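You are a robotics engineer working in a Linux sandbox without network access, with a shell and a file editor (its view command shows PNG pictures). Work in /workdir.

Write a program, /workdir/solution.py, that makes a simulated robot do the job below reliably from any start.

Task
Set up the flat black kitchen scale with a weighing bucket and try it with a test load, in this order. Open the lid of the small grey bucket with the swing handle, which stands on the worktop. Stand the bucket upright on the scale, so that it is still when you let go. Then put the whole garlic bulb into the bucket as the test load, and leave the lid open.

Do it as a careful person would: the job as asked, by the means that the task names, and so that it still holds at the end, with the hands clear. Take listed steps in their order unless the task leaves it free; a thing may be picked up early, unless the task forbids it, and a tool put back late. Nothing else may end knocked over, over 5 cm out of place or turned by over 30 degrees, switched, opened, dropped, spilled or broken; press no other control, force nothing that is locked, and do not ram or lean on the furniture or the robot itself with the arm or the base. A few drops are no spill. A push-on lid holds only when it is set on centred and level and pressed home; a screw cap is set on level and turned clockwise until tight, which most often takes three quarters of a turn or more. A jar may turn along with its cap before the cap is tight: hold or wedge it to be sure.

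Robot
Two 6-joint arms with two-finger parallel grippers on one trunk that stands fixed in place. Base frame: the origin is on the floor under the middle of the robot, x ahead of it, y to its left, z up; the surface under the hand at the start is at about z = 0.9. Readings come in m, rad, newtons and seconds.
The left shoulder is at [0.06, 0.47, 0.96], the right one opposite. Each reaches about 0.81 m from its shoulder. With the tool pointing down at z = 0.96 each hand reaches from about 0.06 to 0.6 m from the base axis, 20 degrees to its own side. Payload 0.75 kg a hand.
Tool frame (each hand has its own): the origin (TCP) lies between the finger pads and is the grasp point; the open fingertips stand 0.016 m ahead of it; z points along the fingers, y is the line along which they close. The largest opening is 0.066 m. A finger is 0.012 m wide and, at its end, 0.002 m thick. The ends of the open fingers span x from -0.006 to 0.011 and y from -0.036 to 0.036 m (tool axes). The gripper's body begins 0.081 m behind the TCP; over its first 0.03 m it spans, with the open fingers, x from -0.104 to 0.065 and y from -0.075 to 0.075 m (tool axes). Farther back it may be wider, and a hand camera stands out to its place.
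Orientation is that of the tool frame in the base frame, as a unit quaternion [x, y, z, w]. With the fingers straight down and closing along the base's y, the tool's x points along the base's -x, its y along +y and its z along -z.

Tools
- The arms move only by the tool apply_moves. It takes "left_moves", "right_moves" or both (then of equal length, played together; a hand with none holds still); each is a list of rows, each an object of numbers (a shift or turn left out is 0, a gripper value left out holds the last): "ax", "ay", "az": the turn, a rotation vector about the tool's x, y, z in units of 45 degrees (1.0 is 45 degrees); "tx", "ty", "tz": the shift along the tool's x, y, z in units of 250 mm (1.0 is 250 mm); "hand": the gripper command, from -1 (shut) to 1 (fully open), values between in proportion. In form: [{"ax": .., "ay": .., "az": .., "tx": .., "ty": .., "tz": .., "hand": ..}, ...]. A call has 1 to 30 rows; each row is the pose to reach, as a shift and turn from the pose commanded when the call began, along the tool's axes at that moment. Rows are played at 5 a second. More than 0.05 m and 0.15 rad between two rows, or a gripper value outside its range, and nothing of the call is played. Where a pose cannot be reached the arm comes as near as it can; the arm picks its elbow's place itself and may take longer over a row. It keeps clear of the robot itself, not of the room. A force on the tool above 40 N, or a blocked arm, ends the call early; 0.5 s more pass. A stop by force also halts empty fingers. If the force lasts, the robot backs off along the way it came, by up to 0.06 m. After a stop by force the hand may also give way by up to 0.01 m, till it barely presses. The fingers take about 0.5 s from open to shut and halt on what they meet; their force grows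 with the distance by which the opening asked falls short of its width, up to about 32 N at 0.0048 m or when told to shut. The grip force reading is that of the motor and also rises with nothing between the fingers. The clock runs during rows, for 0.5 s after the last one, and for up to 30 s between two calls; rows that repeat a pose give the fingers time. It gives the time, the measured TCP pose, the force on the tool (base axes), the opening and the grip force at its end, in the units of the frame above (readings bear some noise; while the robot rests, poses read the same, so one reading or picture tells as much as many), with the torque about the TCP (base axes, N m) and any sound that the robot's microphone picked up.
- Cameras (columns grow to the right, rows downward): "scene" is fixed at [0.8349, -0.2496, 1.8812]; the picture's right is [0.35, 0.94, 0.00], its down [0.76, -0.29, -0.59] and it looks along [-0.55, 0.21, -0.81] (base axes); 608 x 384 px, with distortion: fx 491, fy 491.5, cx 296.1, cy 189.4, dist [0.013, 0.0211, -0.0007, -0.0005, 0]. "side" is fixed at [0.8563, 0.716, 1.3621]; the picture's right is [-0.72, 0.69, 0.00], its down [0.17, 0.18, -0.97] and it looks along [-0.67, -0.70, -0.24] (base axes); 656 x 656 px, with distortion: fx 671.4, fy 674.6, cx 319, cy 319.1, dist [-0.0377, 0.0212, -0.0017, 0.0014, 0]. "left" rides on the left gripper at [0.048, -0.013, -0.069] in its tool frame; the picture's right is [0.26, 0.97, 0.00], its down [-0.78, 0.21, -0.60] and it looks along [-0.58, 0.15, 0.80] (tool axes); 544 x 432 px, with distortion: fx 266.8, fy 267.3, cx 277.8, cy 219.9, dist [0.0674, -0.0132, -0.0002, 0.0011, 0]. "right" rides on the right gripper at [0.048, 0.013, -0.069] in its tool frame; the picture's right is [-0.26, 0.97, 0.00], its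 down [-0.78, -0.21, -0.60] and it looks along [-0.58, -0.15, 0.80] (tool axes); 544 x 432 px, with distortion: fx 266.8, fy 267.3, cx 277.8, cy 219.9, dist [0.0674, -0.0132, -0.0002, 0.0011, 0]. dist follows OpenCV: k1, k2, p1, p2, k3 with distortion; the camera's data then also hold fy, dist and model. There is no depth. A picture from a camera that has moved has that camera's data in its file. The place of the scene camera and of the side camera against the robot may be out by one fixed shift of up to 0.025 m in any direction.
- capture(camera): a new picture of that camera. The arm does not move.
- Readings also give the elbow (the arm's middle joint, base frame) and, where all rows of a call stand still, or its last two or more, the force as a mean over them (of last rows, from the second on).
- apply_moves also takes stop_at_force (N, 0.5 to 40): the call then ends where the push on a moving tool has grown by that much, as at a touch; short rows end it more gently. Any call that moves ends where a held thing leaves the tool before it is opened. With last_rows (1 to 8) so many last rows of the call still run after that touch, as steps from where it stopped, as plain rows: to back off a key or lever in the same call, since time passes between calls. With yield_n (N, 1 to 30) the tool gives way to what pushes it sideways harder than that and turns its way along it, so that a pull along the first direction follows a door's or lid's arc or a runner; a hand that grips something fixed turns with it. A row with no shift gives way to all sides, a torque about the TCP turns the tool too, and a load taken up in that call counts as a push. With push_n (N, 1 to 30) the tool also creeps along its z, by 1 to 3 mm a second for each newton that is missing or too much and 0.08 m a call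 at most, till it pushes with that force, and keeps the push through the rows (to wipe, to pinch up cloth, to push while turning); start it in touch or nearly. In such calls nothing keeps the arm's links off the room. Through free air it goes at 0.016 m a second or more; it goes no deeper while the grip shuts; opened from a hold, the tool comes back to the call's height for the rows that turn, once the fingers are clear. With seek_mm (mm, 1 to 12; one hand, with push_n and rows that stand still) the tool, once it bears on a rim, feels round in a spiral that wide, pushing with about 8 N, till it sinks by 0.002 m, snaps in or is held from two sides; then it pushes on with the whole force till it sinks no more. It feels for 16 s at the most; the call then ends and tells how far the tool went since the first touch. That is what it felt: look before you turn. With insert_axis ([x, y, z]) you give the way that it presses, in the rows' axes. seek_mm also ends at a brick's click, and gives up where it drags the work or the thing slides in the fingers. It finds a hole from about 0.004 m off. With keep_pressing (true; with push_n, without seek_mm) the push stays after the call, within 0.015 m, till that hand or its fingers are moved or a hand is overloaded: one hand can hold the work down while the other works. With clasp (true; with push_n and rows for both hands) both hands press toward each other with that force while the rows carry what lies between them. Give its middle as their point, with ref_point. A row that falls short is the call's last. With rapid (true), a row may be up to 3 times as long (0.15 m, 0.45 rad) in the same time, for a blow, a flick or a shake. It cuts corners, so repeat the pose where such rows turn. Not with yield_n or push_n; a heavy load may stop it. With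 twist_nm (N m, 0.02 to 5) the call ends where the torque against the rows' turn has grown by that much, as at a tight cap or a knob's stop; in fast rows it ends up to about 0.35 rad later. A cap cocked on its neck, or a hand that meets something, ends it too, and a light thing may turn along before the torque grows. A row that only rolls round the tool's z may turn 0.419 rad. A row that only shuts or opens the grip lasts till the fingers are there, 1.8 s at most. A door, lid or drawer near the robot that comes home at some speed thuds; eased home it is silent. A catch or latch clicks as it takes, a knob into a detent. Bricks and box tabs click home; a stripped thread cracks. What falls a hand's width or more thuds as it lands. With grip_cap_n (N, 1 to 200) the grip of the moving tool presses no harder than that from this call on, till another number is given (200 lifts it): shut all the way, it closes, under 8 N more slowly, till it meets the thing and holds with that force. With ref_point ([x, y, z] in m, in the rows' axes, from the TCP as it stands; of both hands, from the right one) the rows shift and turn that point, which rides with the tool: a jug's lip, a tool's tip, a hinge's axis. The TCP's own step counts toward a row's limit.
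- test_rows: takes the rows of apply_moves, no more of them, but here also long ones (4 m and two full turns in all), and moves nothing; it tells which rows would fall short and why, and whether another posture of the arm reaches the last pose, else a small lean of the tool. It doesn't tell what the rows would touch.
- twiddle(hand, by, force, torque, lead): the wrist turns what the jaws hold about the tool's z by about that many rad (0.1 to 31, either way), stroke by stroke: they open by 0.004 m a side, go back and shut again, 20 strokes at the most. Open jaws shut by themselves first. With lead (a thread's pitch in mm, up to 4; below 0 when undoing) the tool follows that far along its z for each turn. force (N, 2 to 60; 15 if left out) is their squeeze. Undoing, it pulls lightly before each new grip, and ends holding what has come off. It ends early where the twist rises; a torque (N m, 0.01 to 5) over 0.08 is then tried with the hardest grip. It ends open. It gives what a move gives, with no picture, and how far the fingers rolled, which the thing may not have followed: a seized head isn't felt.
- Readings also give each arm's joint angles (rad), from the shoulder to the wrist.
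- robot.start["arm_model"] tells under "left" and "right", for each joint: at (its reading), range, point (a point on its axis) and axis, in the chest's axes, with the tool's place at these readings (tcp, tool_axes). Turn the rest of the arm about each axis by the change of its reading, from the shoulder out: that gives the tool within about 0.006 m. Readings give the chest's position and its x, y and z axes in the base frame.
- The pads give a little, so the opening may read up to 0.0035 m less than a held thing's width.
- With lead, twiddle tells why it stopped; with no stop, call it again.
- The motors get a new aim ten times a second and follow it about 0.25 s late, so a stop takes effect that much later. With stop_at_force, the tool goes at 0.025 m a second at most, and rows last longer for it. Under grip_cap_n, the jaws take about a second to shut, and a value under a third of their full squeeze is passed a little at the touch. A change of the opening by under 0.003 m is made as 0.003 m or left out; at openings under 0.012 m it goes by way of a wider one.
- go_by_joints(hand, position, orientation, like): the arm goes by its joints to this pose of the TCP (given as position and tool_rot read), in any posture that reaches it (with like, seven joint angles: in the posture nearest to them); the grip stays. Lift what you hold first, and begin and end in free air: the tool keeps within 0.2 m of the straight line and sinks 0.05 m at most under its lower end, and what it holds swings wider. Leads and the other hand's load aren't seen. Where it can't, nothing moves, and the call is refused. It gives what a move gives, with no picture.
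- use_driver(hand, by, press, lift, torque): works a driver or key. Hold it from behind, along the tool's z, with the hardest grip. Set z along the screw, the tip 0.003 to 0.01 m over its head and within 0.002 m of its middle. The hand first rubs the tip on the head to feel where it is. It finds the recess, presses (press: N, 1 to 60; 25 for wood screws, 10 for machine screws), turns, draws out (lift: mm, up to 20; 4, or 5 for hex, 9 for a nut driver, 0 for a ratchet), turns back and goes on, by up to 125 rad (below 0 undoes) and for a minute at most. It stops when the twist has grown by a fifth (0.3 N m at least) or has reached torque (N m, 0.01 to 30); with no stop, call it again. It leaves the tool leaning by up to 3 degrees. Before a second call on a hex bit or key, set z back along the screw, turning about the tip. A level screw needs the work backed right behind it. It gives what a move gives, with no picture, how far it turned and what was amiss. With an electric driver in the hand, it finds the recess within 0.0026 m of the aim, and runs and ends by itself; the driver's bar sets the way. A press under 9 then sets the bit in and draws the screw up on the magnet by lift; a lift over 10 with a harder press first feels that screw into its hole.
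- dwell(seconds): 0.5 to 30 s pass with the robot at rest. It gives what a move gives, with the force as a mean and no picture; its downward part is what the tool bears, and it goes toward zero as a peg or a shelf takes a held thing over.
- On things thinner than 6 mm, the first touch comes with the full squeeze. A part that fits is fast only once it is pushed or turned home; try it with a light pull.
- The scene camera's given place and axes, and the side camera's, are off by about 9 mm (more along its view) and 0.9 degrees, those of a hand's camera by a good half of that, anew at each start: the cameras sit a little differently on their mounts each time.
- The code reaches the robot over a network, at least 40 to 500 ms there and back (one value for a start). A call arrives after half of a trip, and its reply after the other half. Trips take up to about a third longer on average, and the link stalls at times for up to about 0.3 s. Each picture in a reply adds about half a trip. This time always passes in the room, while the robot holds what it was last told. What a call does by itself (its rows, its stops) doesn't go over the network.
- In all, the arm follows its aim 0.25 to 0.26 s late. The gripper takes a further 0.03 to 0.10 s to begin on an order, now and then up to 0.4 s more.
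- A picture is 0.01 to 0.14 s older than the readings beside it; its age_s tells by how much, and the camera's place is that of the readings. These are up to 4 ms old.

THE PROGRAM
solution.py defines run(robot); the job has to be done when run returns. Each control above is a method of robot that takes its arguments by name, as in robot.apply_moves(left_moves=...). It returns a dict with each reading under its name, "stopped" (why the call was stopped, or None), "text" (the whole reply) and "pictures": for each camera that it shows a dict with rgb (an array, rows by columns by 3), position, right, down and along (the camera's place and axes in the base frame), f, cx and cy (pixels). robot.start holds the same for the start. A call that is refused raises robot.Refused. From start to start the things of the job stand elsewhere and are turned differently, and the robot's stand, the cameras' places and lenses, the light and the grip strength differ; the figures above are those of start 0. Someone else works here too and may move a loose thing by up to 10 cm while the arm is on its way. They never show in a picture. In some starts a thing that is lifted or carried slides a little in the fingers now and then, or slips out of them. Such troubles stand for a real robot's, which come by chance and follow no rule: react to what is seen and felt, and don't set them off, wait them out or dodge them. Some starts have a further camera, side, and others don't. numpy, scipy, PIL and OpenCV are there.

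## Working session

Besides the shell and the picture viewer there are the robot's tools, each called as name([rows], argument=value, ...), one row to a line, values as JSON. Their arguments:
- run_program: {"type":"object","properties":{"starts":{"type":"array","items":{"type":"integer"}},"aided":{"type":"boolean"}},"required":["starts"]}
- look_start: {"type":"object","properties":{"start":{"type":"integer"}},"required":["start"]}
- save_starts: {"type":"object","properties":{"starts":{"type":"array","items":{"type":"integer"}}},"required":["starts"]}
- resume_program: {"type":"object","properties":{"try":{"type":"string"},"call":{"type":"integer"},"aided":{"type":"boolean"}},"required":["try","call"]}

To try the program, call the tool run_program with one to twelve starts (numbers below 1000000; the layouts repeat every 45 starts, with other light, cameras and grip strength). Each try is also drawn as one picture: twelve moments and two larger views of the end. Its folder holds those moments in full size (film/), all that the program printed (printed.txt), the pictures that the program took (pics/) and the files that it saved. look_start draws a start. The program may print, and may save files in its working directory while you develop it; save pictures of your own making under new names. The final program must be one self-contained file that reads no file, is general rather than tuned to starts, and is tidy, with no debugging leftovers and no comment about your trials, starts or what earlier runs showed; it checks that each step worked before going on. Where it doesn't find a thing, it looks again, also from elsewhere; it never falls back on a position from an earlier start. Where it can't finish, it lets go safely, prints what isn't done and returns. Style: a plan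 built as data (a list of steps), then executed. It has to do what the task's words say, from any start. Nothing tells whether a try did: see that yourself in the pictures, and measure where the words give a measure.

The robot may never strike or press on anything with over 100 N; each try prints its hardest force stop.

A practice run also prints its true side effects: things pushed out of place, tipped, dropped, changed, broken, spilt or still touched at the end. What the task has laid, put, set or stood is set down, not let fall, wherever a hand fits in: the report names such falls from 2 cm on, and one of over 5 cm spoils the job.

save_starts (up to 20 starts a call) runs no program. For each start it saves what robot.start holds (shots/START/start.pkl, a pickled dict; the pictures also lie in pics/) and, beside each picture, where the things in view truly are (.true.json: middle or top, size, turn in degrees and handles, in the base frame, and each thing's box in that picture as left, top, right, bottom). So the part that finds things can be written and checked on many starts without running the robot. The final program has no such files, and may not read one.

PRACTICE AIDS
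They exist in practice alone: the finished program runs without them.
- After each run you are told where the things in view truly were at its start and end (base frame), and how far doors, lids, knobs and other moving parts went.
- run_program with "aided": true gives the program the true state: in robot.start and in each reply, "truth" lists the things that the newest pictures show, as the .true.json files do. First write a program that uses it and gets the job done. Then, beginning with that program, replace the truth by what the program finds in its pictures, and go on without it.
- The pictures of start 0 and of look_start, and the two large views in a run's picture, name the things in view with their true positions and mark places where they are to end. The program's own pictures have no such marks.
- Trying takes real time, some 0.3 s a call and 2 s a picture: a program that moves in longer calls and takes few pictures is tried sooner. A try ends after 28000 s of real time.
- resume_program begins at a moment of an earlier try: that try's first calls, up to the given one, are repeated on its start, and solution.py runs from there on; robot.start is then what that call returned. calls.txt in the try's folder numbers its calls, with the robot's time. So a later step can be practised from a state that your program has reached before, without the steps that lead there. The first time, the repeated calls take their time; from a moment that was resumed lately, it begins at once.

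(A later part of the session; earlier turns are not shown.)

```bash
cd /workdir && wc -l src/*.py && cat mk.sh && cat exp/dev.py
```

```text
  144 src/a_geom.py
  299 src/b_vision.py
   67 src/c_things.py
  103 src/d_survey.py
  255 src/e_rig.py
  309 src/f_scene.py
  148 src/g_moves.py
  433 src/h_job.py
 1758 total
#!/bin/bash
# usage: mk.sh [python lines appended]   (FINAL=1 for no dev wrapper)
cd /workdir
if [ -n "$FINAL" ]; then cat src/[a-h]_*.py > solution.py; else (cat src/[a-h]_*.py exp/dev.py; for l in "$@"; do if [ -f "$l" ]; then cat "$l"; else echo "$l"; fi; done) > solution.py; fi
python3 -m py_compile solution.py

import pickle,os,sys,time,traceback
np.set_printoptions(precision=3,suppress=True,linewidth=170)
RESUME=None;TRACE=False;STOP_AFTER=None;HOOK=None
class Spy:
    def __init__(s,robot):
        s.r=robot;s.start=robot.start;s.Refused=robot.Refused;s.n=0;s.pics=0;s.T={};s.clock=0;s.take(robot.start)
    def take(s,r):
        for t in r.get('truth',[]): s.T[t['name']]=t
        s.clock=r.get('clock',s.clock)
    def __getattr__(s,name):
        def f(**kw):
            r=getattr(s.r,name)(**kw);s.n+=1;s.take(r);s.pics+=name=='capture'
            if r.get('stopped'): print('   #%d STOP'%s.n,r['stopped'].split('(the read')[0][11:])
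            for k in r:
                if ('heard' in k or 'reach' in k) and r[k]: print('   #%d'%s.n,k,str(r[k])[:90])
            if name=='apply_moves':
                h='left' if 'left_moves' in kw else 'right'
                pickle.dump((s.n,h,np.delete(r[h+'_joint angles'],2),np.r_[r[h+'_wrist_force'],r[h+'_ft_torque']],r[h+'_width'],r[h+'_grasp_force'],bool(r.get('stopped'))),open('moves.pkl','ab'))
            if TRACE and name=='apply_moves':
                h='left' if 'left_moves' in kw else 'right'
                print('   #%d %s rows %d'%(s.n,h[0],len(kw[h+'_moves'])),np.array(r[h+'_position']),'F',np.round(r[h+'_wrist_force']),'w %.4f g %.0f'%(r[h+'_width'],r[h+'_grasp_force']))
            return r
        return f
    def W(s):
        c=s.T['food waste caddy'];return standing(c['centre'][0],c['centre'][1],(c['yaw']+180)*DEG,c['foot_top_z'][0])
    def truth(s):
        if 'food waste caddy' not in s.T: return ''
        c,l,h=[s.T.get('food waste caddy'+k) for k in('',' lid',' handle')]
        return 'TRUE %.3f %.3f %.3f tab %d tilt %s lid %s handle %s'%(*c['centre'][:2],c['foot_top_z'][0],wrap((c['yaw']-90)*DEG)/DEG,c['tilt'],l and l['now'],h and h['now'])
class Pick(pickle.Pickler):
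    def persistent_id(s,o):
        if isinstance(o,type) and globals().get(o.__name__) is o: return o.__name__
        if isinstance(o,Spy): return 'SPY'
        if isinstance(o,np.ndarray) and o.ndim==3 and o.dtype==np.uint8: return 'NOPIC'
class Unpick(pickle.Unpickler):
    def persistent_load(s,k): return None if k=='NOPIC' else globals()[k]
def said(job):
    b=job.bucket
    if b.pose is None: return ''
    return 'est %.3f %.3f %.3f tab %d lid %d handle %d'%(*b.pose[:3,3],heading(b.pose[:3,1])/DEG,b.state[0]/DEG,b.state[1]/DEG)
def logged(step):
    def do(job):
        Pick(open('ck%03d.pkl'%SPY.n,'wb')).dump((SPY.n,SPY.T,job));t=time.process_time();print('   #%d'%SPY.n,'clock %.0f'%SPY.clock)
        try: step.do(job)
        finally: print('   #%d'%SPY.n,said(job),'|',SPY.truth(),'cpu %.0f pics %d'%(time.process_time()-t,SPY.pics))
        if step.do.__name__==STOP_AFTER: raise SystemExit
    return step._replace(do=do)
PEEK_FIRST=False
def load_garlic(job):
    if PEEK_FIRST and not hasattr(job,'peeked'): job.peeked=1;print('   empty');job.garlic_inside()
    Job.load_garlic(job)
PLAN[:]=[s._replace(do=load_garlic) if s.do is Job.load_garlic else s for s in PLAN]
PLAN[:]=[logged(s) for s in PLAN]
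_watch=Scene.watch;_search=search;FITS=[]
def search(*a,**k):
    f=_search(*a,**k);FITS.append(f);return f
def watch(s,thing,shot,states=None):
    del FITS[:];before=thing.pose,thing.key;ok=_watch(s,thing,shot,states)
    print('   #%d watch %s %s'%(SPY.n,thing.name,shot.camera),'OK' if ok else 'NO' if ok is False else 'FEW',' '.join('%.2f/%d/%.0f'%(f.quality,f.count,getattr(f,'strain',0)) for f in FITS),'moved %.1f%s'%(1000*apart(before[0],thing.pose),' NEW' if before[1]!=thing.key else ''));return ok
Scene.watch=watch
_gi=Scene.garlic_shows_inside
def gi(s,shot):
    s.pale=-1;r=_gi(s,shot);print('   #%d peek %.2f'%(SPY.n,s.pale));return r
Scene.garlic_shows_inside=gi
_approach=Job.approach
def approach(s,m,w,*a,**k):
    if w: print('   way %s%s merit %.2f spare %.2f #%d'%(w.arm.hand,'+-'[int(w.q[0,4]<0)],w.merit,w.spare,w.index))
    return _approach(s,m,w,*a,**k)
Job.approach=approach
_run=run;_Job=Job
def run(robot):
    global SPY,Job
    SPY=Spy(robot);out=sys.stdout;sys.stdout=open('log.txt','w',buffering=1)
    if RESUME:
        SPY.n,SPY.T,job=Unpick(open(RESUME,'rb')).load();Job.__init__=lambda s,r:s.__dict__.update(job.__dict__)
    try: HOOK(Job(SPY)) if HOOK else _run(SPY)
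    except SystemExit: pass
    except Exception: print(traceback.format_exc());print(traceback.format_exc(),file=out)
    sys.stdout=out
    print('END calls %d pics %d clock %.0f cpu %.0f'%(SPY.n,SPY.pics,SPY.clock,time.process_time()))
```

```bash
cd /workdir && cat src/f_scene.py
```

```text
# ---------------------------------------------------------------- finding and following the things

WITHIN_REACH = ((0.22, -0.45), (0.82, 0.75))
GOOD_FIT = 0.48
NUDGED = [0.012, 0.012, 0.0005, 0.002, 0.002, 0.12]
ROUGHLY = [0.02, 0.02, 0.0005, 0.002, 0.002, 0.2]
LEANING = [0.012, 0.012, 0.008, 0.07, 0.07, 0.1]


class Thing:
    """shapes: its shape in each of its states; middle: the height to look at. No key: to be found."""

    def __init__(self, name, shapes, middle):
        self.name, self.shapes, self.middle = name, shapes, middle
        self.state, self.key, self.pose = next(iter(shapes)), None, None

    @property
    def centre(self):
        return carry(self.pose, [0, 0, self.middle])


def bucket_boxes(W, lid, handle):
    """The bucket as obstacles: body, handle and lid."""
    return [Box((-0.083, -0.07, 0), (0.083, 0.07, RIM), W, 0.04),
            Box((-0.094, -0.006, 0), (0.094, 0.006, 0.104), W @ handle_frame(handle)),
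            Box((-0.084, -0.071, 0.16), (0.084, 0.075, LID_TOP), W @ lid_frame(lid), 0.04)]


class Scene:
    """What is known of the things, and the looks that keep it up to date."""

    def __init__(self, rig):
        self.rig, self.survey, self.rng = rig, rig.survey, np.random.default_rng(0)
        states = product((SHUT, AJAR, RAISED), (BACK, FRONT))
        self.bucket = Thing("bucket", {state: bucket_shape(*state) for state in states}, 0.11)
        self.scale = Thing("scale", {None: SCALE}, PAN)
        self.garlic, self.site = None, None
        self.stations = {hand: [] for hand in HANDS}

    def room(self):
        """The worktop, the robot's post and, around the scale's first place, the back row, trays and tap."""
        boxes = [Box((-1, -2, 0), (2, 2, WORKTOP)), Box((-1, -0.1, 0), (-0.06, 0.1, 2))]
        if self.site is None:
            return boxes + [Box((0.6, -2, 0), (2, 2, 2))]
        at = shift(*self.site, 0)
        return boxes + [Box((0.21, -2, 0), (2, 2, 2), at), Box((-0.2, -2, 0), (2, -0.34, WORKTOP + 0.05), at),
                        Box((0.04, 0.46, 0), (2, 2, 1.35), at)]

    def low_things(self, garlic=True):
        found = []
        if self.scale.pose is not None:
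            found.append(Box((-0.127, -0.084, 0), (0.091, 0.084, PAN + 0.002), self.scale.pose))
        if garlic and self.garlic is not None:
            found.append(Balls(np.r_[self.garlic, 0.032]))
        return found

    def surroundings(self, garlic=True):
        """Obstacles but for the bucket and the arms."""
        return self.room() + self.low_things(garlic)

    def obstacles(self, arm):
        found = self.surroundings(garlic=not arm.load) + [Balls(self.rig.other(arm).balls())]
        if self.bucket.pose is not None:
            found += bucket_boxes(self.bucket.pose, *self.bucket.state)
        return found

    def park(self, arm):
        if not arm.parked:
            arm.swing(arm.home, self.obstacles(arm), grip=OPEN)

    def face(self, arm, target, far=0.3, avoid=(), anew=False):
        """Takes a hand's camera to where it looks down on target, past the other arm and what is to be
        avoided; anew: in a posture unlike its earlier ones."""
        R = Rotation.from_quat(self.rng.normal(size=(6000, 4))).as_matrix()
        mount = self.survey.mount[arm.hand]
        ray = mount[:3, :3] @ unit([0, -0.33, 1])
        R = R[((R @ ray)[:, 2] < -0.42) & ((R @ ray)[:, 2] > -0.95)]
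        ranges = far * self.rng.uniform(0.9, 1.1 + self.rng.random(len(R)) ** 4)[:, None]
        eyes = target - ranges * (R @ ray)
        q = arm.joints(frame(R, eyes - R @ mount[:3, 3]), 1)
        sight = balls_at(np.linspace(eyes, target, 6, axis=1)[:, :-1], np.linspace(0.01, 0.05, 5))
        hiding = [*avoid, Balls(self.rig.other(arm).balls())]
        if self.bucket.pose is not None and norm((target - self.bucket.centre)[:2]) > 0.08:
            hiding += bucket_boxes(self.bucket.pose, *self.bucket.state)
        obstacles = self.obstacles(arm) + list(avoid)
        low = Box((0.25, -2, 0), (2, 2, min(target[2] + far / 5, WORKTOP + LID_TOP)))
        fine = (slack(q, arm.bend + 0.1) > 0.15) & (clearance(arm.balls(q, OPEN), obstacles + [low]) > 0.035)
        cost = 0.25 * np.abs(q - arm.goal).max(1) + 8 * ranges[:, 0] - 60 * np.minimum(clearance(sight, hiding), 0)
        cost += 3 * np.maximum(1 - q[:, 2], 0)
        if anew and self.stations[arm.hand]:
            cost -= np.minimum(cdist(q, self.stations[arm.hand]).min(1), 2)
        for goal in q[fine][np.argsort(cost[fine])[:8]]:
            if arm.route(goal, obstacles) is not None:
                arm.swing(goal, obstacles, grip=OPEN)
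                self.stations[arm.hand].append(goal)
                return self.rig.shoot(arm.hand)
        raise Trouble("the " + arm.hand + " arm finds no place to look from")

    def nearest_arm(self, target):
        return min(self.rig.arms.values(), key=lambda arm: norm(target - SHOULDER[arm.hand]))

    def view(self, shot, target=None, warmth=False):
        """The shot's picture without what the fingers, the arms and the bucket hide of target."""
        view, into = View(shot.picture, warmth), inv(self.survey.eye(shot))
        if shot.camera in HANDS:
            for finger in both_fingers(np.vstack([FINGER, FINGER_ROOT]), shot.width):
                view.cover(carry(inv(self.survey.mount[shot.camera]), finger))
        depth = np.inf if target is None else carry(into, target)[2]
        for centre, radius in zip(carry(into, shot.balls[:, :3]), shot.balls[:, 3]):
            if centre[2] < depth + 0.05:
                view.cover_ball(centre, radius)
        if target is not None and self.bucket.key is not None and target[2] < WORKTOP + 0.05:
            for part in self.bucket.shapes[self.bucket.state].parts:
                part = carry(into @ self.bucket.pose, part)
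                if part[:, 2].min() > 0.01 and norm(part, axis=1).min() < norm(carry(into, target)) + 0.1:
                    view.cover(part)
        return view

    def support(self, thing, T, sigma):
        """The pose and its uncertainty for a thing near T that rests on what is under it."""
        z = WORKTOP
        if thing is self.bucket and self.scale.pose is not None:
            beyond = np.abs(carry(inv(self.scale.pose), T[:3, 3])[:2] + [0.018, 0]) - [0.109, 0.084]
            if beyond.max() < -0.03:
                z, sigma = WORKTOP + PAN, np.maximum(sigma, [0, 0, 0.003, 0.02, 0.02, 0])
            elif beyond.max() < 0.06:
                z, sigma = WORKTOP + PAN / 2, np.maximum(sigma, LEANING)
        return standing(*T[:2, 3], heading(T[:3, 0]), z), sigma

    def expect(self, thing, T, sigma=NUDGED):
        """Starts a new estimate for a thing that has been moved to about T."""
        thing.pose, sigma = self.support(thing, T, sigma)
        thing.key = self.survey.add_place(thing.pose, sigma)

    def watch(self, thing, shot, states=None):
        """Fits a thing near where it is held to be, in the best of some states. Tells whether it is
        there, or None where too little of it is in view."""
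        view, eye = self.view(shot, thing.centre), self.survey.eye(shot)
        held = self.survey.belief(shot, thing.key)
        fits = {state: search(view, thing.shapes[state], held) for state in states or [thing.state]}
        state = max(fits, key=lambda state: fits[state].score)
        fit = fits[state]
        free = search(view, thing.shapes[state], self.survey.guess(shot, *self.support(thing, thing.pose, ROUGHLY)))
        moved = free.count > 60 and free.quality > fit.quality + 0.05 and apart(free.T, fit.T) > 0.006
        if moved:
            fit = free
        if fit.count < (25 if fit.quality > 0.8 else 40):
            return None
        if fit.quality < GOOD_FIT:
            return False
        if moved:
            self.expect(thing, eye @ fit.T)
        self.survey.note(shot, thing.key, fit)
        thing.state = state
        thing.pose = self.survey.eye(shot) @ fit.T if shot.camera in HANDS else self.survey.place(thing.key)
        return True

    def confirm(self, thing, arm, states=None):
        """Sees a thing from where the hand is, else from two other places."""
        for again in range(3):
            shot = self.face(arm, thing.centre, anew=again > 1) if again else self.rig.shoot(arm.hand)
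            if self.watch(thing, shot, states):
                return not again
        thing.key = None
        raise Trouble("the " + thing.name + " is not where it was")

    def glance(self, thing):
        """Looks for a thing at or near its place with the cameras as they stand. False if it is gone."""
        cameras = [hand for hand, arm in self.rig.arms.items() if arm.engaged is None and not arm.parked]
        shots, seen, middle = [], [], thing.centre[:2]
        for camera in cameras + self.rig.fixed:
            shots.append(self.rig.shoot(camera))
            seen.append(self.watch(thing, shots[-1]))
            if seen[-1]:
                return True
        if False not in seen:
            return True
        for shot in shots:
            for _, T, _ in self.hunt(thing, shot, (middle - 0.12, middle + 0.12), [thing.state])[:1]:
                self.expect(thing, T, ROUGHLY)
                if self.watch(thing, shot):
                    return True
        thing.key = None
        return False

    def looks_shut(self, shot):
        """Whether a look at the bucket's front shows no dark slit between rim and lid where it would show."""
        view, into = self.view(shot, self.bucket.centre), inv(self.survey.eye(shot)) @ self.bucket.pose
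        heights = np.arange(0.148, 0.176, 0.0005)
        px = view.pixels(carry(into, block(np.linspace(-0.05, 0.05, 21), [0.069], heights))).reshape(21, -1, 2)
        tones = view.soft[view.cell(px)][view.usable(px).all(1)]
        dark = (tones < np.percentile(tones, 60, axis=1, keepdims=True) - 0.5).sum(1) * 0.0005
        _, ahead, above = inv(into)[:3, 3] - [0, 0.07, RIM]
        return above < 0.55 * ahead and len(dark) > 3 and np.median(dark) < 0.005 - 0.0055 * above / ahead

    def hunt(self, thing, shot, area, states):
        """Guesses (score, pose, state) at a thing's place within an area."""
        view, eye, guesses = self.view(shot), self.survey.eye(shot), []
        for state in states:
            for T in sweep(view, eye, thing.shapes[state], area, WORKTOP):
                belief = self.survey.guess(shot, *self.support(thing, eye @ T, ROUGHLY))
                fit = Fit(view, thing.shapes[state], belief[0], belief)
                guesses.append((fit.score, eye @ fit.T, state))
        return sorted(guesses, key=lambda guess: -guess[0])

    def overviews(self):
        """Sets of shots to search in: the fixed cameras', then the hands' from place to place."""
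        yield [self.rig.shoot(camera) for camera in self.rig.fixed]
        for y in (-0.1, 0.35, 0.15, -0.3, 0.55):
            target = np.array([0.48, y, WORKTOP + 0.1])
            arm = self.nearest_arm(target)
            self.park(self.rig.other(arm))
            yield [self.face(arm, target, 0.35, anew=True), self.rig.shoot(self.rig.fixed[0])]

    def spot(self, thing, shots, states):
        """Takes the likeliest places that some shots show as a thing's place, one after the other."""
        guesses = [guess for shot in shots for guess in self.hunt(thing, shot, WITHIN_REACH, states)]
        tried = []
        for score, T, state in sorted(guesses, key=lambda guess: -guess[0]):
            if score > 0.33 and len(tried) < 2 and all(norm(T[:3, 3] - p) > 0.08 for p in tried):
                tried.append(T[:3, 3])
                thing.pose, thing.state = self.support(thing, T, ROUGHLY)[0], state
                yield

    def find(self, thing, states):
        """Finds a thing anywhere within reach, and makes sure of it from near by."""
        thing.key = None
        for shots in self.overviews():
            for _ in self.spot(thing, shots, states):
                arm, middle = self.nearest_arm(thing.centre), thing.centre[:2]
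                self.park(self.rig.other(arm))
                shot = self.face(arm, thing.centre, 0.33)
                for _, T, _ in self.hunt(thing, shot, (middle - 0.07, middle + 0.07), states)[:1]:
                    self.expect(thing, T, ROUGHLY)
                    if self.watch(thing, shot, states):
                        return
                    thing.key = None
        raise Trouble("the " + thing.name + " can't be seen")

    def calibrate(self, arm, looks=4):
        """Looks at the bucket in unlike postures, which tells how far the arm is off its readings."""
        self.park(self.rig.other(arm))
        seen, missed = [], 0
        while sum(sight[0].camera == arm.hand for sight in self.survey.sights) < looks:
            shot = self.face(arm, self.bucket.centre, anew=True)
            if self.watch(self.bucket, shot):
                seen.append((shot, self.bucket.key))
            elif missed:
                self.bucket.key = None
                raise Trouble("the bucket is not where it was")
            else:
                missed += 1
        for shot, key in seen:
            if key == self.bucket.key:
                self.survey.forget(shot, key)
                self.watch(self.bucket, shot)

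    def garlic_spots(self, shot, area, target=None):
        """Guesses (score, place) at the garlic's place within an area."""
        places = grid(area, 0.004)
        places = np.c_[places, np.full(len(places), WORKTOP + BULB_HEIGHT)]
        scores = warm_spots(self.view(shot, target, True), self.survey.eye(shot), places, BULB_RADIUS)
        guesses = []
        while len(guesses) < 3 and scores.max() > 0.1:
            guesses.append((scores.max(), places[scores.argmax()]))
            scores[norm(places - guesses[-1][1], axis=1) < 0.06] = 0
        return guesses

    def watch_garlic(self, shot, near, within):
        """Fits the garlic within some distance of a place. Tells whether it is there."""
        into = inv(self.survey.eye(shot))
        size = shot.picture["f"] * BULB_RADIUS / norm(carry(into, near))
        shot = shot._replace(picture=shrunk(shot.picture, min(1, 13 / size)))
        view, loose = self.view(shot, near, True), spread_of(0.015, 0.015, 0.003, 0.002, 0.002, 0.002)
        for _, place in self.garlic_spots(shot, (near[:2] - within, near[:2] + within), near):
            starts = [into @ shift(*xy, place[2]) for xy in grid((place[:2] - 0.025, place[:2] + 0.025), 0.01)]
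            fit = max((Fit(view, GARLIC, T, (T, loose), (3, 2, 1.5), 0.008) for T in starts), key=lambda fit: fit.score)
            if fit.quality > (GOOD_FIT if within > 0.05 else 0.42):
                self.garlic = np.r_[(inv(into) @ fit.T)[:2, 3], place[2]]
                return True
        return False

    def garlic_shows_inside(self, shot):
        """Whether a look down into the bucket shows a pale patch as wide as the garlic on its dark floor."""
        view, floor = self.view(shot), grid(((-0.056, -0.044), (0.056, 0.044)), 0.004)
        into = inv(self.survey.eye(shot)) @ self.bucket.pose
        px = view.pixels(carry(into, np.c_[floor, np.full(len(floor), 0.035)]))
        floor, px = floor[view.usable(px)], px[view.usable(px)]
        if len(floor) < 300:
            return False
        tones = np.log(cv2.GaussianBlur(view.rgb[..., 1:].mean(2), (0, 0), 1.5) + 5)[view.cell(px)]
        patches = [np.median(tones[near]) for near in cdist(floor, floor) < 0.017 if near.sum() > 45]
        self.pale = max(patches) - np.median(tones)
        return self.pale > 0.25

    def find_garlic(self):
        """Looks for the garlic on the worktop. Tells whether it is found."""
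        self.garlic = None
        for shots in self.overviews():
            guesses = [guess for shot in shots for guess in self.garlic_spots(shot, WITHIN_REACH)]
            for _, place in sorted(guesses, key=lambda guess: -guess[0])[:3]:
                if norm((place - self.bucket.centre)[:2]) > 0.08 and place[0] < self.site[0] + 0.25:
                    arm = self.nearest_arm(place)
                    self.park(self.rig.other(arm))
                    if self.watch_garlic(self.face(arm, place, 0.25), place, 0.12):
                        return True
        return False
```

```bash
cd /workdir && cat src/h_job.py
```

```text
# ---------------------------------------------------------------- choosing how

YAWS = np.arange(0, 360, 15) * DEG
CARRY_HEIGHT = 0.025


class Planner:
    """Picks arms, holds and places for the things as the scene now has them."""

    def __init__(self, scene):
        self.scene, self.bucket, self.scale = scene, scene.bucket, scene.scale
        self.arms = list(scene.rig.arms.values())

    def way_to(self, moves):
        W = self.bucket.pose
        return choose(self.arms, W @ moves.paths, moves.costs, moves.width, self.scene.surroundings(),
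                      bucket_boxes(W, *self.bucket.state))

    def way_to_grasp(self, W):
        obstacles = self.scene.surroundings(garlic=False) + bucket_boxes(W, *self.bucket.state)
        return choose(self.arms, shift(*self.scene.garlic) @ GRASPS.paths, GRASPS.costs, OPEN, obstacles)

    def way_to_drop(self, W, arm):
        rim = carry(W, ring(0.078, 0.065, 0.036, RIM - 0.005, 2))
        rim = balls_at(np.linspace(rim, np.roll(rim, 1, 0), 8), 0.006)
        obstacles = self.scene.room() + bucket_boxes(W, RAISED, self.bucket.state[1])[1:] + [Balls(rim)]
        return choose([arm], W @ DROPS.paths, DROPS.costs, OPEN, obstacles)

    def free_places(self):
        """Poses for the bucket on the free stretch between the scale and the trays."""
        spots = self.scene.site + grid(((-0.13, -0.265), (0.07, -0.165)), 0.033)
        feet = balls_at(np.c_[spots, np.full(len(spots), WORKTOP)][:, None], FOOT_RADIUS)
        gaps = clearance(feet, self.scene.low_things())
        spots = spots[gaps >= min(0.025, gaps.max())]
        return standing(spots[:, :1], spots[:, 1:], YAWS, WORKTOP).reshape(-1, 4, 4)

    def pan_places(self):
        """Poses for the bucket on the scale, and for each how hard it is to put the garlic in."""
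        places, costs = standing(*self.scale.pose[:2, 3], YAWS, WORKTOP + PAN), np.zeros((len(YAWS), 1))
        for i, place in enumerate([] if self.scene.garlic is None else places):
            grasp = self.way_to_grasp(place)
            drop = grasp and self.way_to_drop(place, grasp.arm)
            costs[i] = -0.3 * (grasp.merit + drop.merit) if drop else 1.0
        return places, costs - costs.min()

    def carry_reach(self, places):
        """For each place of the bucket, how well one hand can take it from there to the scale."""
        (pan, costs), merits = self.pan_places(), []
        starts, ends = slice(len(places)), slice(len(places), None)
        lifted = shift(0, 0, CARRY_HEIGHT) @ np.concatenate([shift(0, 0, PAN) @ places, pan])
        for _, q, spare in postures(self.arms, lifted[:, None, None] @ LID_PINCHES.paths, laden=True):
            far = np.abs(q[starts, None, :, -1] - q[ends, :, -1]).max(-1) > 2
            merits.append((np.minimum(spare[starts, None], spare[ends]) - far - costs - LID_PINCHES.costs).max((1, 2)))
        return np.max(merits, 0)

    def way_to_slide(self, moves, places, costs, lift=0.0):
        """The best way to take the bucket by one of some holds to one of some places, and that place."""
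        W, hold = self.bucket.pose, moves.paths[:, -1]
        start = np.broadcast_to(W @ moves.paths, (len(places), *moves.paths.shape))
        paths = np.concatenate([start, (shift(0, 0, lift) @ slides(W, places))[:, None] @ hold[:, None],
                                places[:, None, None] @ moves.paths[:, :0:-1]], 2)
        way = choose(self.arms, paths.reshape(-1, *paths.shape[2:]), (costs + moves.costs).ravel(), moves.width,
                     self.scene.surroundings(), bucket_boxes(W, *self.bucket.state)[:2 if lift else 3], slice(3),
                     lift > 0)
        if way is None:
            return None, None
        return way._replace(index=way.index % len(hold)), places[way.index // len(hold)]

    def way_to_carry(self):
        return self.way_to_slide(LID_PINCHES, *self.pan_places(), CARRY_HEIGHT)

    def way_to_drag(self, moves, openings):
        """A drag to where the moves still needed to open the lid, and then the carry, are within reach."""
        places = self.free_places()
        merits = self.carry_reach(places)
        if openings:
            merits = np.min([reach(self.arms, move, places) for move in openings], 0) + 0.15 * np.maximum(merits, 0)
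        costs = 3 * (AMPLE - merits)[:, None] + drag_costs(self.bucket.pose, places, moves.paths[:, -1])
        return self.way_to_slide(moves, places, costs)


# ---------------------------------------------------------------- the job

class Job:
    def __init__(self, robot):
        self.rig = Rig(robot)
        self.scene = Scene(self.rig)
        self.planner = Planner(self.scene)
        self.bucket, self.scale, self.arms = self.scene.bucket, self.scene.scale, self.planner.arms
        self.states = [self.bucket.state]
        self.calibrated = self.loaded = self.checked = False
        self.drags = 0

    # -- what is done

    def located(self):
        return self.calibrated and None not in (self.bucket.key, self.scale.key)

    def lid_raised(self):
        return self.bucket.state[0] == RAISED

    def lid_free(self):
        return self.bucket.state[0] != SHUT

    def handle_ready(self):
        return self.lid_free() or self.bucket.state[1] == FRONT

    def openings(self):
        """The moves that the lid still needs."""
        steps = (SWINGS, self.handle_ready), (PRIES, self.lid_free), (LIFTS, self.lid_raised)
        return [moves for moves, done in steps if not done()]

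    def tab_in_reach(self):
        least = -0.1 if self.drags > 1 or self.handle_ready() else ENOUGH
        return all(way and way.merit > least for way in map(self.planner.way_to, self.openings()))

    def lid_in_reach(self):
        if self.on_scale():
            return True
        way = self.planner.way_to_carry()[0]
        return way is not None and way.merit > (0.05, 0.0, -0.2)[min(self.drags, 2)]

    def on_scale(self):
        off = carry(inv(self.scale.pose), self.bucket.pose[:3, 3]) - [0, 0, PAN]
        return norm(off[:2]) < 0.02 and abs(off[2]) < 0.008 and lean(self.bucket.pose) < 4 * DEG

    # -- looking

    def locate(self):
        scene = self.scene
        if scene.site is None:
            shots = next(scene.overviews())
            for thing in self.scale, self.bucket:
                next(scene.spot(thing, shots, [thing.state]), None)
            if self.scale.pose is not None:
                scene.site = self.scale.pose[:2, 3]
        if self.bucket.key is None:
            scene.find(self.bucket, self.states)
        if not self.calibrated:
            for arm in self.arms[::-1]:
                scene.calibrate(arm)
        if self.scale.key is None:
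            scene.find(self.scale, [None])
        if not self.calibrated:
            scene.site = self.scale.pose[:2, 3]
            for camera in self.rig.fixed:
                shot = self.rig.shoot(camera)
                for thing in self.bucket, self.scale:
                    scene.watch(thing, shot)
            self.calibrated = True
            scene.find_garlic()

    def look_again(self, arm):
        """Sees where and in what state a move has left the bucket."""
        self.scene.face(arm, self.bucket.centre)
        self.scene.confirm(self.bucket, arm, self.states)
        self.states = [self.bucket.state]

    def upset(self, lids=None, handles=None):
        """Notes that the next move may shift the bucket, and in what states it may leave it."""
        lid, handle = self.bucket.state
        self.states = list(product(lids or [lid], handles or [handle]))
        self.scene.expect(self.bucket, self.bucket.pose)

    def approach(self, moves, way):
        """Takes a hand to a way's second pose, looking at the bucket first. Gives the arm and the poses."""
        if way is None:
            raise Trouble("no arm reaches there")
        arm, planned = way.arm, self.bucket.pose
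        self.scene.park(self.rig.other(arm))
        arm.swing(way.q[0], self.scene.obstacles(arm), grip=OPEN)
        looked_about = not self.scene.confirm(self.bucket, arm)
        if apart(planned, self.bucket.pose) > 0.025:
            raise Trouble("the bucket has been moved")
        if looked_about:
            arm.swing(way.q[0], self.scene.obstacles(arm), grip=OPEN)
        if moves is LIFTS:
            self.check_catch(arm)
        path = self.bucket.pose @ moves.paths[way.index]
        arm.grip(moves.width)
        arm.engaged = moves.width
        arm.glide(path[1], pace=0.02)
        arm.settle(path[1])
        return arm, path

    def check_catch(self, arm):
        shut = self.scene.looks_shut(self.rig.shoot(arm.hand))
        self.bucket.state = SHUT if shut else AJAR, self.bucket.state[1]
        if shut:
            raise Trouble("the lid's catch still holds")

    # -- the lid

    def drag_bucket(self):
        moves = HANDLE_PINCHES[self.bucket.state[1]]
        way, place = self.planner.way_to_drag(moves, self.openings())
        if way and self.drags in (0, 1) and apart(place, self.bucket.pose) < 0.02:
            self.drags = 2
            return
        arm, path = self.approach(moves, way)
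        _, leave, hold = moves.paths[way.index]
        self.drags += 1
        arm.glide(path[2], pace=0.01)
        arm.pinch(200, 0.005, 0.02, "handle")
        try:
            arm.glide(*slides(self.bucket.pose, place[None])[0] @ hold, pace=0.012, rest=1)
        finally:
            self.scene.expect(self.bucket, arm.pose @ inv(hold), ROUGHLY)
        arm.grip(moves.width)
        arm.glide(place @ leave, pace=0.015)
        self.look_again(arm)

    def swing_handle(self):
        arm, path = self.approach(SWINGS, self.planner.way_to(SWINGS))
        self.upset(handles=(BACK, FRONT))
        arm.glide(path[2], pace=0.012)
        arm.glide(*path[3:], pace=0.012)
        self.bucket.state = SHUT, FRONT
        self.look_again(arm)

    def pry_lid(self):
        arm, path = self.approach(PRIES, self.planner.way_to(PRIES))
        arm.glide(path[2], pace=0.01)
        arm.settle(path[2])
        self.upset(lids=(SHUT, AJAR))
        arm.glide(path[3], pace=0.008)
        for width in (0.017, 0.02, 0.023, 0.026):
            arm.glide(backed(path[3], 0, max(0, width - 0.018) / 2), grip=width, rest=2, grip_cap_n=200)
        arm.grip(PRIES.width)
        arm.glide(path[2], path[1], pace=0.01)
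        arm.glide(path[0], grip=OPEN, rest=1)
        if self.scene.confirm(self.bucket, arm, self.states):
            self.check_catch(arm)

    def raise_lid(self):
        arm, path = self.approach(LIFTS, self.planner.way_to(LIFTS))
        self.upset(lids=(SHUT, AJAR, RAISED))
        arm.glide(*path[2:-2], pace=0.008, rest=1)
        arm.glide(*path[-2:], pace=0.015)
        self.bucket.state, self.drags = self.states[-1], 0
        self.look_again(arm)

    # -- the bucket onto the scale

    def carry_bucket(self):
        way, place = self.planner.way_to_carry()
        arm, path = self.approach(LID_PINCHES, way)
        scene, watcher, start = self.scene, self.rig.other(arm), self.bucket.pose
        scene.face(watcher, carry(place, [0, 0, 0.06]), 0.38, [Balls(arm.balls(way.q, OPEN))])
        if not self.scale_under(place):
            raise Trouble("the scale is not where it was")
        arm.glide(path[2], pace=0.012)
        arm.pinch(200, 0.006, 0.02, "lid")
        self.hold, self.unladen_trim = LID_PINCHES.paths[way.index, 2], arm.trim
        try:
            self.persist(self.hover, arm, place)
            if not self.scale_under(place):
                if self.scale.key is None:
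                    raise Trouble("the scale is not where it was")
                place = standing(*self.scale.pose[:2, 3], heading(place[:3, 0]), WORKTOP + PAN)
                self.persist(self.hover, arm, place)
            self.persist(self.set_down, arm, place)
        except Trouble:
            with suppress(Trouble):
                self.persist(self.hover, arm, start)
            self.persist(self.set_down, arm, scene.support(self.bucket, arm.pose @ inv(self.hold), ROUGHLY)[0])
            raise
        finally:
            scene.expect(self.bucket, arm.pose @ inv(self.hold), ROUGHLY)
        arm.grip(0.022)
        arm.grip(LID_PINCHES.width)
        arm.glide(backed(place @ self.hold, 0.1), pace=0.015, rest=1)
        scene.confirm(self.bucket, watcher)

    @staticmethod
    def persist(move, arm, place):
        """Makes a move with the held bucket, and takes it up again after a stop."""
        for left in (2, 1, 0):
            if arm.width < 0.006:
                raise Trouble("the lid has slipped from the fingers")
            try:
                return move(arm, place)
            except Trouble:
                if not left:
                    raise

    def scale_under(self, place):
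        """Whether the middle of the scale's pan is still at a place."""
        return self.scene.glance(self.scale) and norm((self.scale.pose - place)[:2, 3]) < 0.008

    def hover(self, arm, place):
        """Lifts the held bucket, and takes it to over a place."""
        over = standing(*place[:2, 3], heading(place[:3, 0]), WORKTOP + PAN + CARRY_HEIGHT)
        lifted, *path = slides(arm.pose @ inv(self.hold), over[None])[0] @ self.hold
        arm.glide(lifted, pace=0.008)
        arm.settle(lifted, 0.003, tries=1)
        arm.glide(*path, pace=0.012, rest=2)
        self.see_hold(arm)

    def set_down(self, arm, place):
        """Lowers the held bucket till it stands, and takes off the lead that made up for its weight."""
        arm.glide(backed(place @ self.hold, 0, 0.012), pace=0.006)
        arm.settle(backed(place @ self.hold, 0, 0.012), 0.002)
        self.see_hold(arm)
        arm.glide(place @ self.hold, pace=0.005)
        arm.trim = self.unladen_trim
        arm.glide(backed(place @ self.hold, 0, -0.003), pace=0.005, rest=3)

    def see_hold(self, arm):
        """Sees with the other hand how the bucket hangs in the fingers."""
        shot, hold = self.rig.shoot(self.rig.other(arm).hand), self.hold
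        mean, cov = self.rig.survey.guess(shot, arm.pose, [0.005] * 3 + [0.07] * 3)
        into = np.block([[hold[:3, :3], np.cross(hold[:3, 3], hold[:3, :3].T).T], [np.zeros((3, 3)), hold[:3, :3]]])
        self.bucket.pose = arm.pose @ inv(hold)
        fit = search(self.scene.view(shot, self.bucket.centre), self.bucket.shapes[self.bucket.state],
                     (mean @ inv(hold), into @ cov @ into.T))
        if fit.count > 60 and fit.quality > GOOD_FIT:
            self.bucket.pose = self.rig.survey.eye(shot) @ fit.T
            self.hold = inv(self.bucket.pose) @ arm.pose

    # -- the garlic

    def garlic_inside(self):
        way = self.planner.way_to(PEEKS)
        if way is None:
            return False
        self.scene.park(self.rig.other(way.arm))
        way.arm.swing(way.q[0], self.scene.obstacles(way.arm), grip=OPEN)
        return self.scene.garlic_shows_inside(self.rig.shoot(way.arm.hand))

    def find_garlic(self):
        if not self.scene.find_garlic():
            self.loaded = self.garlic_inside()
            if not self.loaded:
                raise Trouble("the garlic can't be seen")

    def load_garlic(self):
        scene = self.scene
        grasp, planned = self.planner.way_to_grasp(self.bucket.pose), scene.garlic
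        drop = grasp and self.planner.way_to_drop(self.bucket.pose, grasp.arm)
        if not drop:
            raise Trouble("no arm reaches both the garlic and the bucket")
        arm = grasp.arm
        scene.park(self.rig.other(arm))
        arm.swing(grasp.q[0], scene.obstacles(arm), grip=OPEN)
        for _ in range(2):
            if not scene.watch_garlic(self.rig.shoot(arm.hand), planned, 0.04):
                scene.garlic = None
                raise Trouble("the garlic is not where it was")
            path, arm.engaged = shift(*scene.garlic) @ GRASPS.paths[grasp.index], OPEN
            arm.glide(path[1], pace=0.02)
            arm.settle(path[1])
        scene.garlic = None
        arm.glide(path[2], pace=0.008)
        arm.pinch(12, 0.035, 0.063, "garlic")
        arm.load = BULB_RADIUS + 0.006
        try:
            self.take_garlic_over(arm, path[3], drop)
        except Trouble:
            if arm.width > 0.035:
                arm.swing(grasp.q[3], scene.obstacles(arm), pace=0.025)
                arm.glide(path[2], pace=0.008, rest=1)
            raise
        finally:
            arm.load, arm.engaged = 0.0, OPEN
        arm.grip(OPEN)
        self.loaded = True
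        arm.glide(*self.bucket.pose @ DROPS.paths[drop.index, 1::-1], pace=0.01)

    def take_garlic_over(self, arm, lifted, drop):
        arm.glide(lifted, pace=0.015)
        arm.swing(drop.q[0], self.scene.obstacles(arm), pace=0.025)
        path = self.bucket.pose @ DROPS.paths[drop.index]
        arm.glide(path[1], pace=0.01)
        arm.settle(path[1], 0.002)
        arm.glide(path[2], pace=0.008, rest=1)
        if arm.width < 0.035:
            raise Trouble("the garlic has slipped from the fingers")

    def check_result(self):
        scene = self.scene
        if not self.garlic_inside() and scene.find_garlic():
            self.loaded = False
            raise Trouble("the garlic lies outside the bucket")
        arm = scene.nearest_arm(self.bucket.centre)
        scene.park(self.rig.other(arm))
        self.upset(lids=(SHUT, RAISED))
        self.look_again(arm)
        scene.glance(self.scale)
        scene.park(arm)
        self.checked = self.located() and self.lid_raised() and self.on_scale()

    def let_go(self):
        for arm in self.arms:
            with suppress(Trouble):
                arm.withdraw()


Step = namedtuple("Step", "what done do tries")
PLAN = [
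    Step("find the things", Job.located, Job.locate, 10),
    Step("turn the lid's tab toward a hand", Job.tab_in_reach, Job.drag_bucket, 6),
    Step("swing the handle under the tab", Job.handle_ready, Job.swing_handle, 5),
    Step("spring the lid's catch", Job.lid_free, Job.pry_lid, 7),
    Step("open the lid", Job.lid_raised, Job.raise_lid, 6),
    Step("turn the lid toward a hand that reaches the scale", Job.lid_in_reach, Job.drag_bucket, 6),
    Step("stand the bucket on the scale", Job.on_scale, Job.carry_bucket, 8),
    Step("find the garlic", lambda job: job.loaded or job.scene.garlic is not None, Job.find_garlic, 7),
    Step("put the garlic into the bucket", lambda job: job.loaded, Job.load_garlic, 7),
    Step("check the result and clear the hands", lambda job: job.checked, Job.check_result, 4),
]


def run(robot):
    job, tries = Job(robot), Counter()
    while True:
        step = next((step for step in PLAN if not step.done(job)), None)
        if step is None or tries[step] == step.tries:
            break
        tries[step] += 1
        print(step.what)
        try:
            step.do(job)
        except (Trouble, robot.Refused) as trouble:
            print("  " + str(trouble))
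            job.let_go()
    if step:
        for arm in job.arms:
            with suppress(Trouble):
                job.scene.park(arm)
        print("Not done: " + "; ".join(step.what for step in PLAN[PLAN.index(step):]))
```

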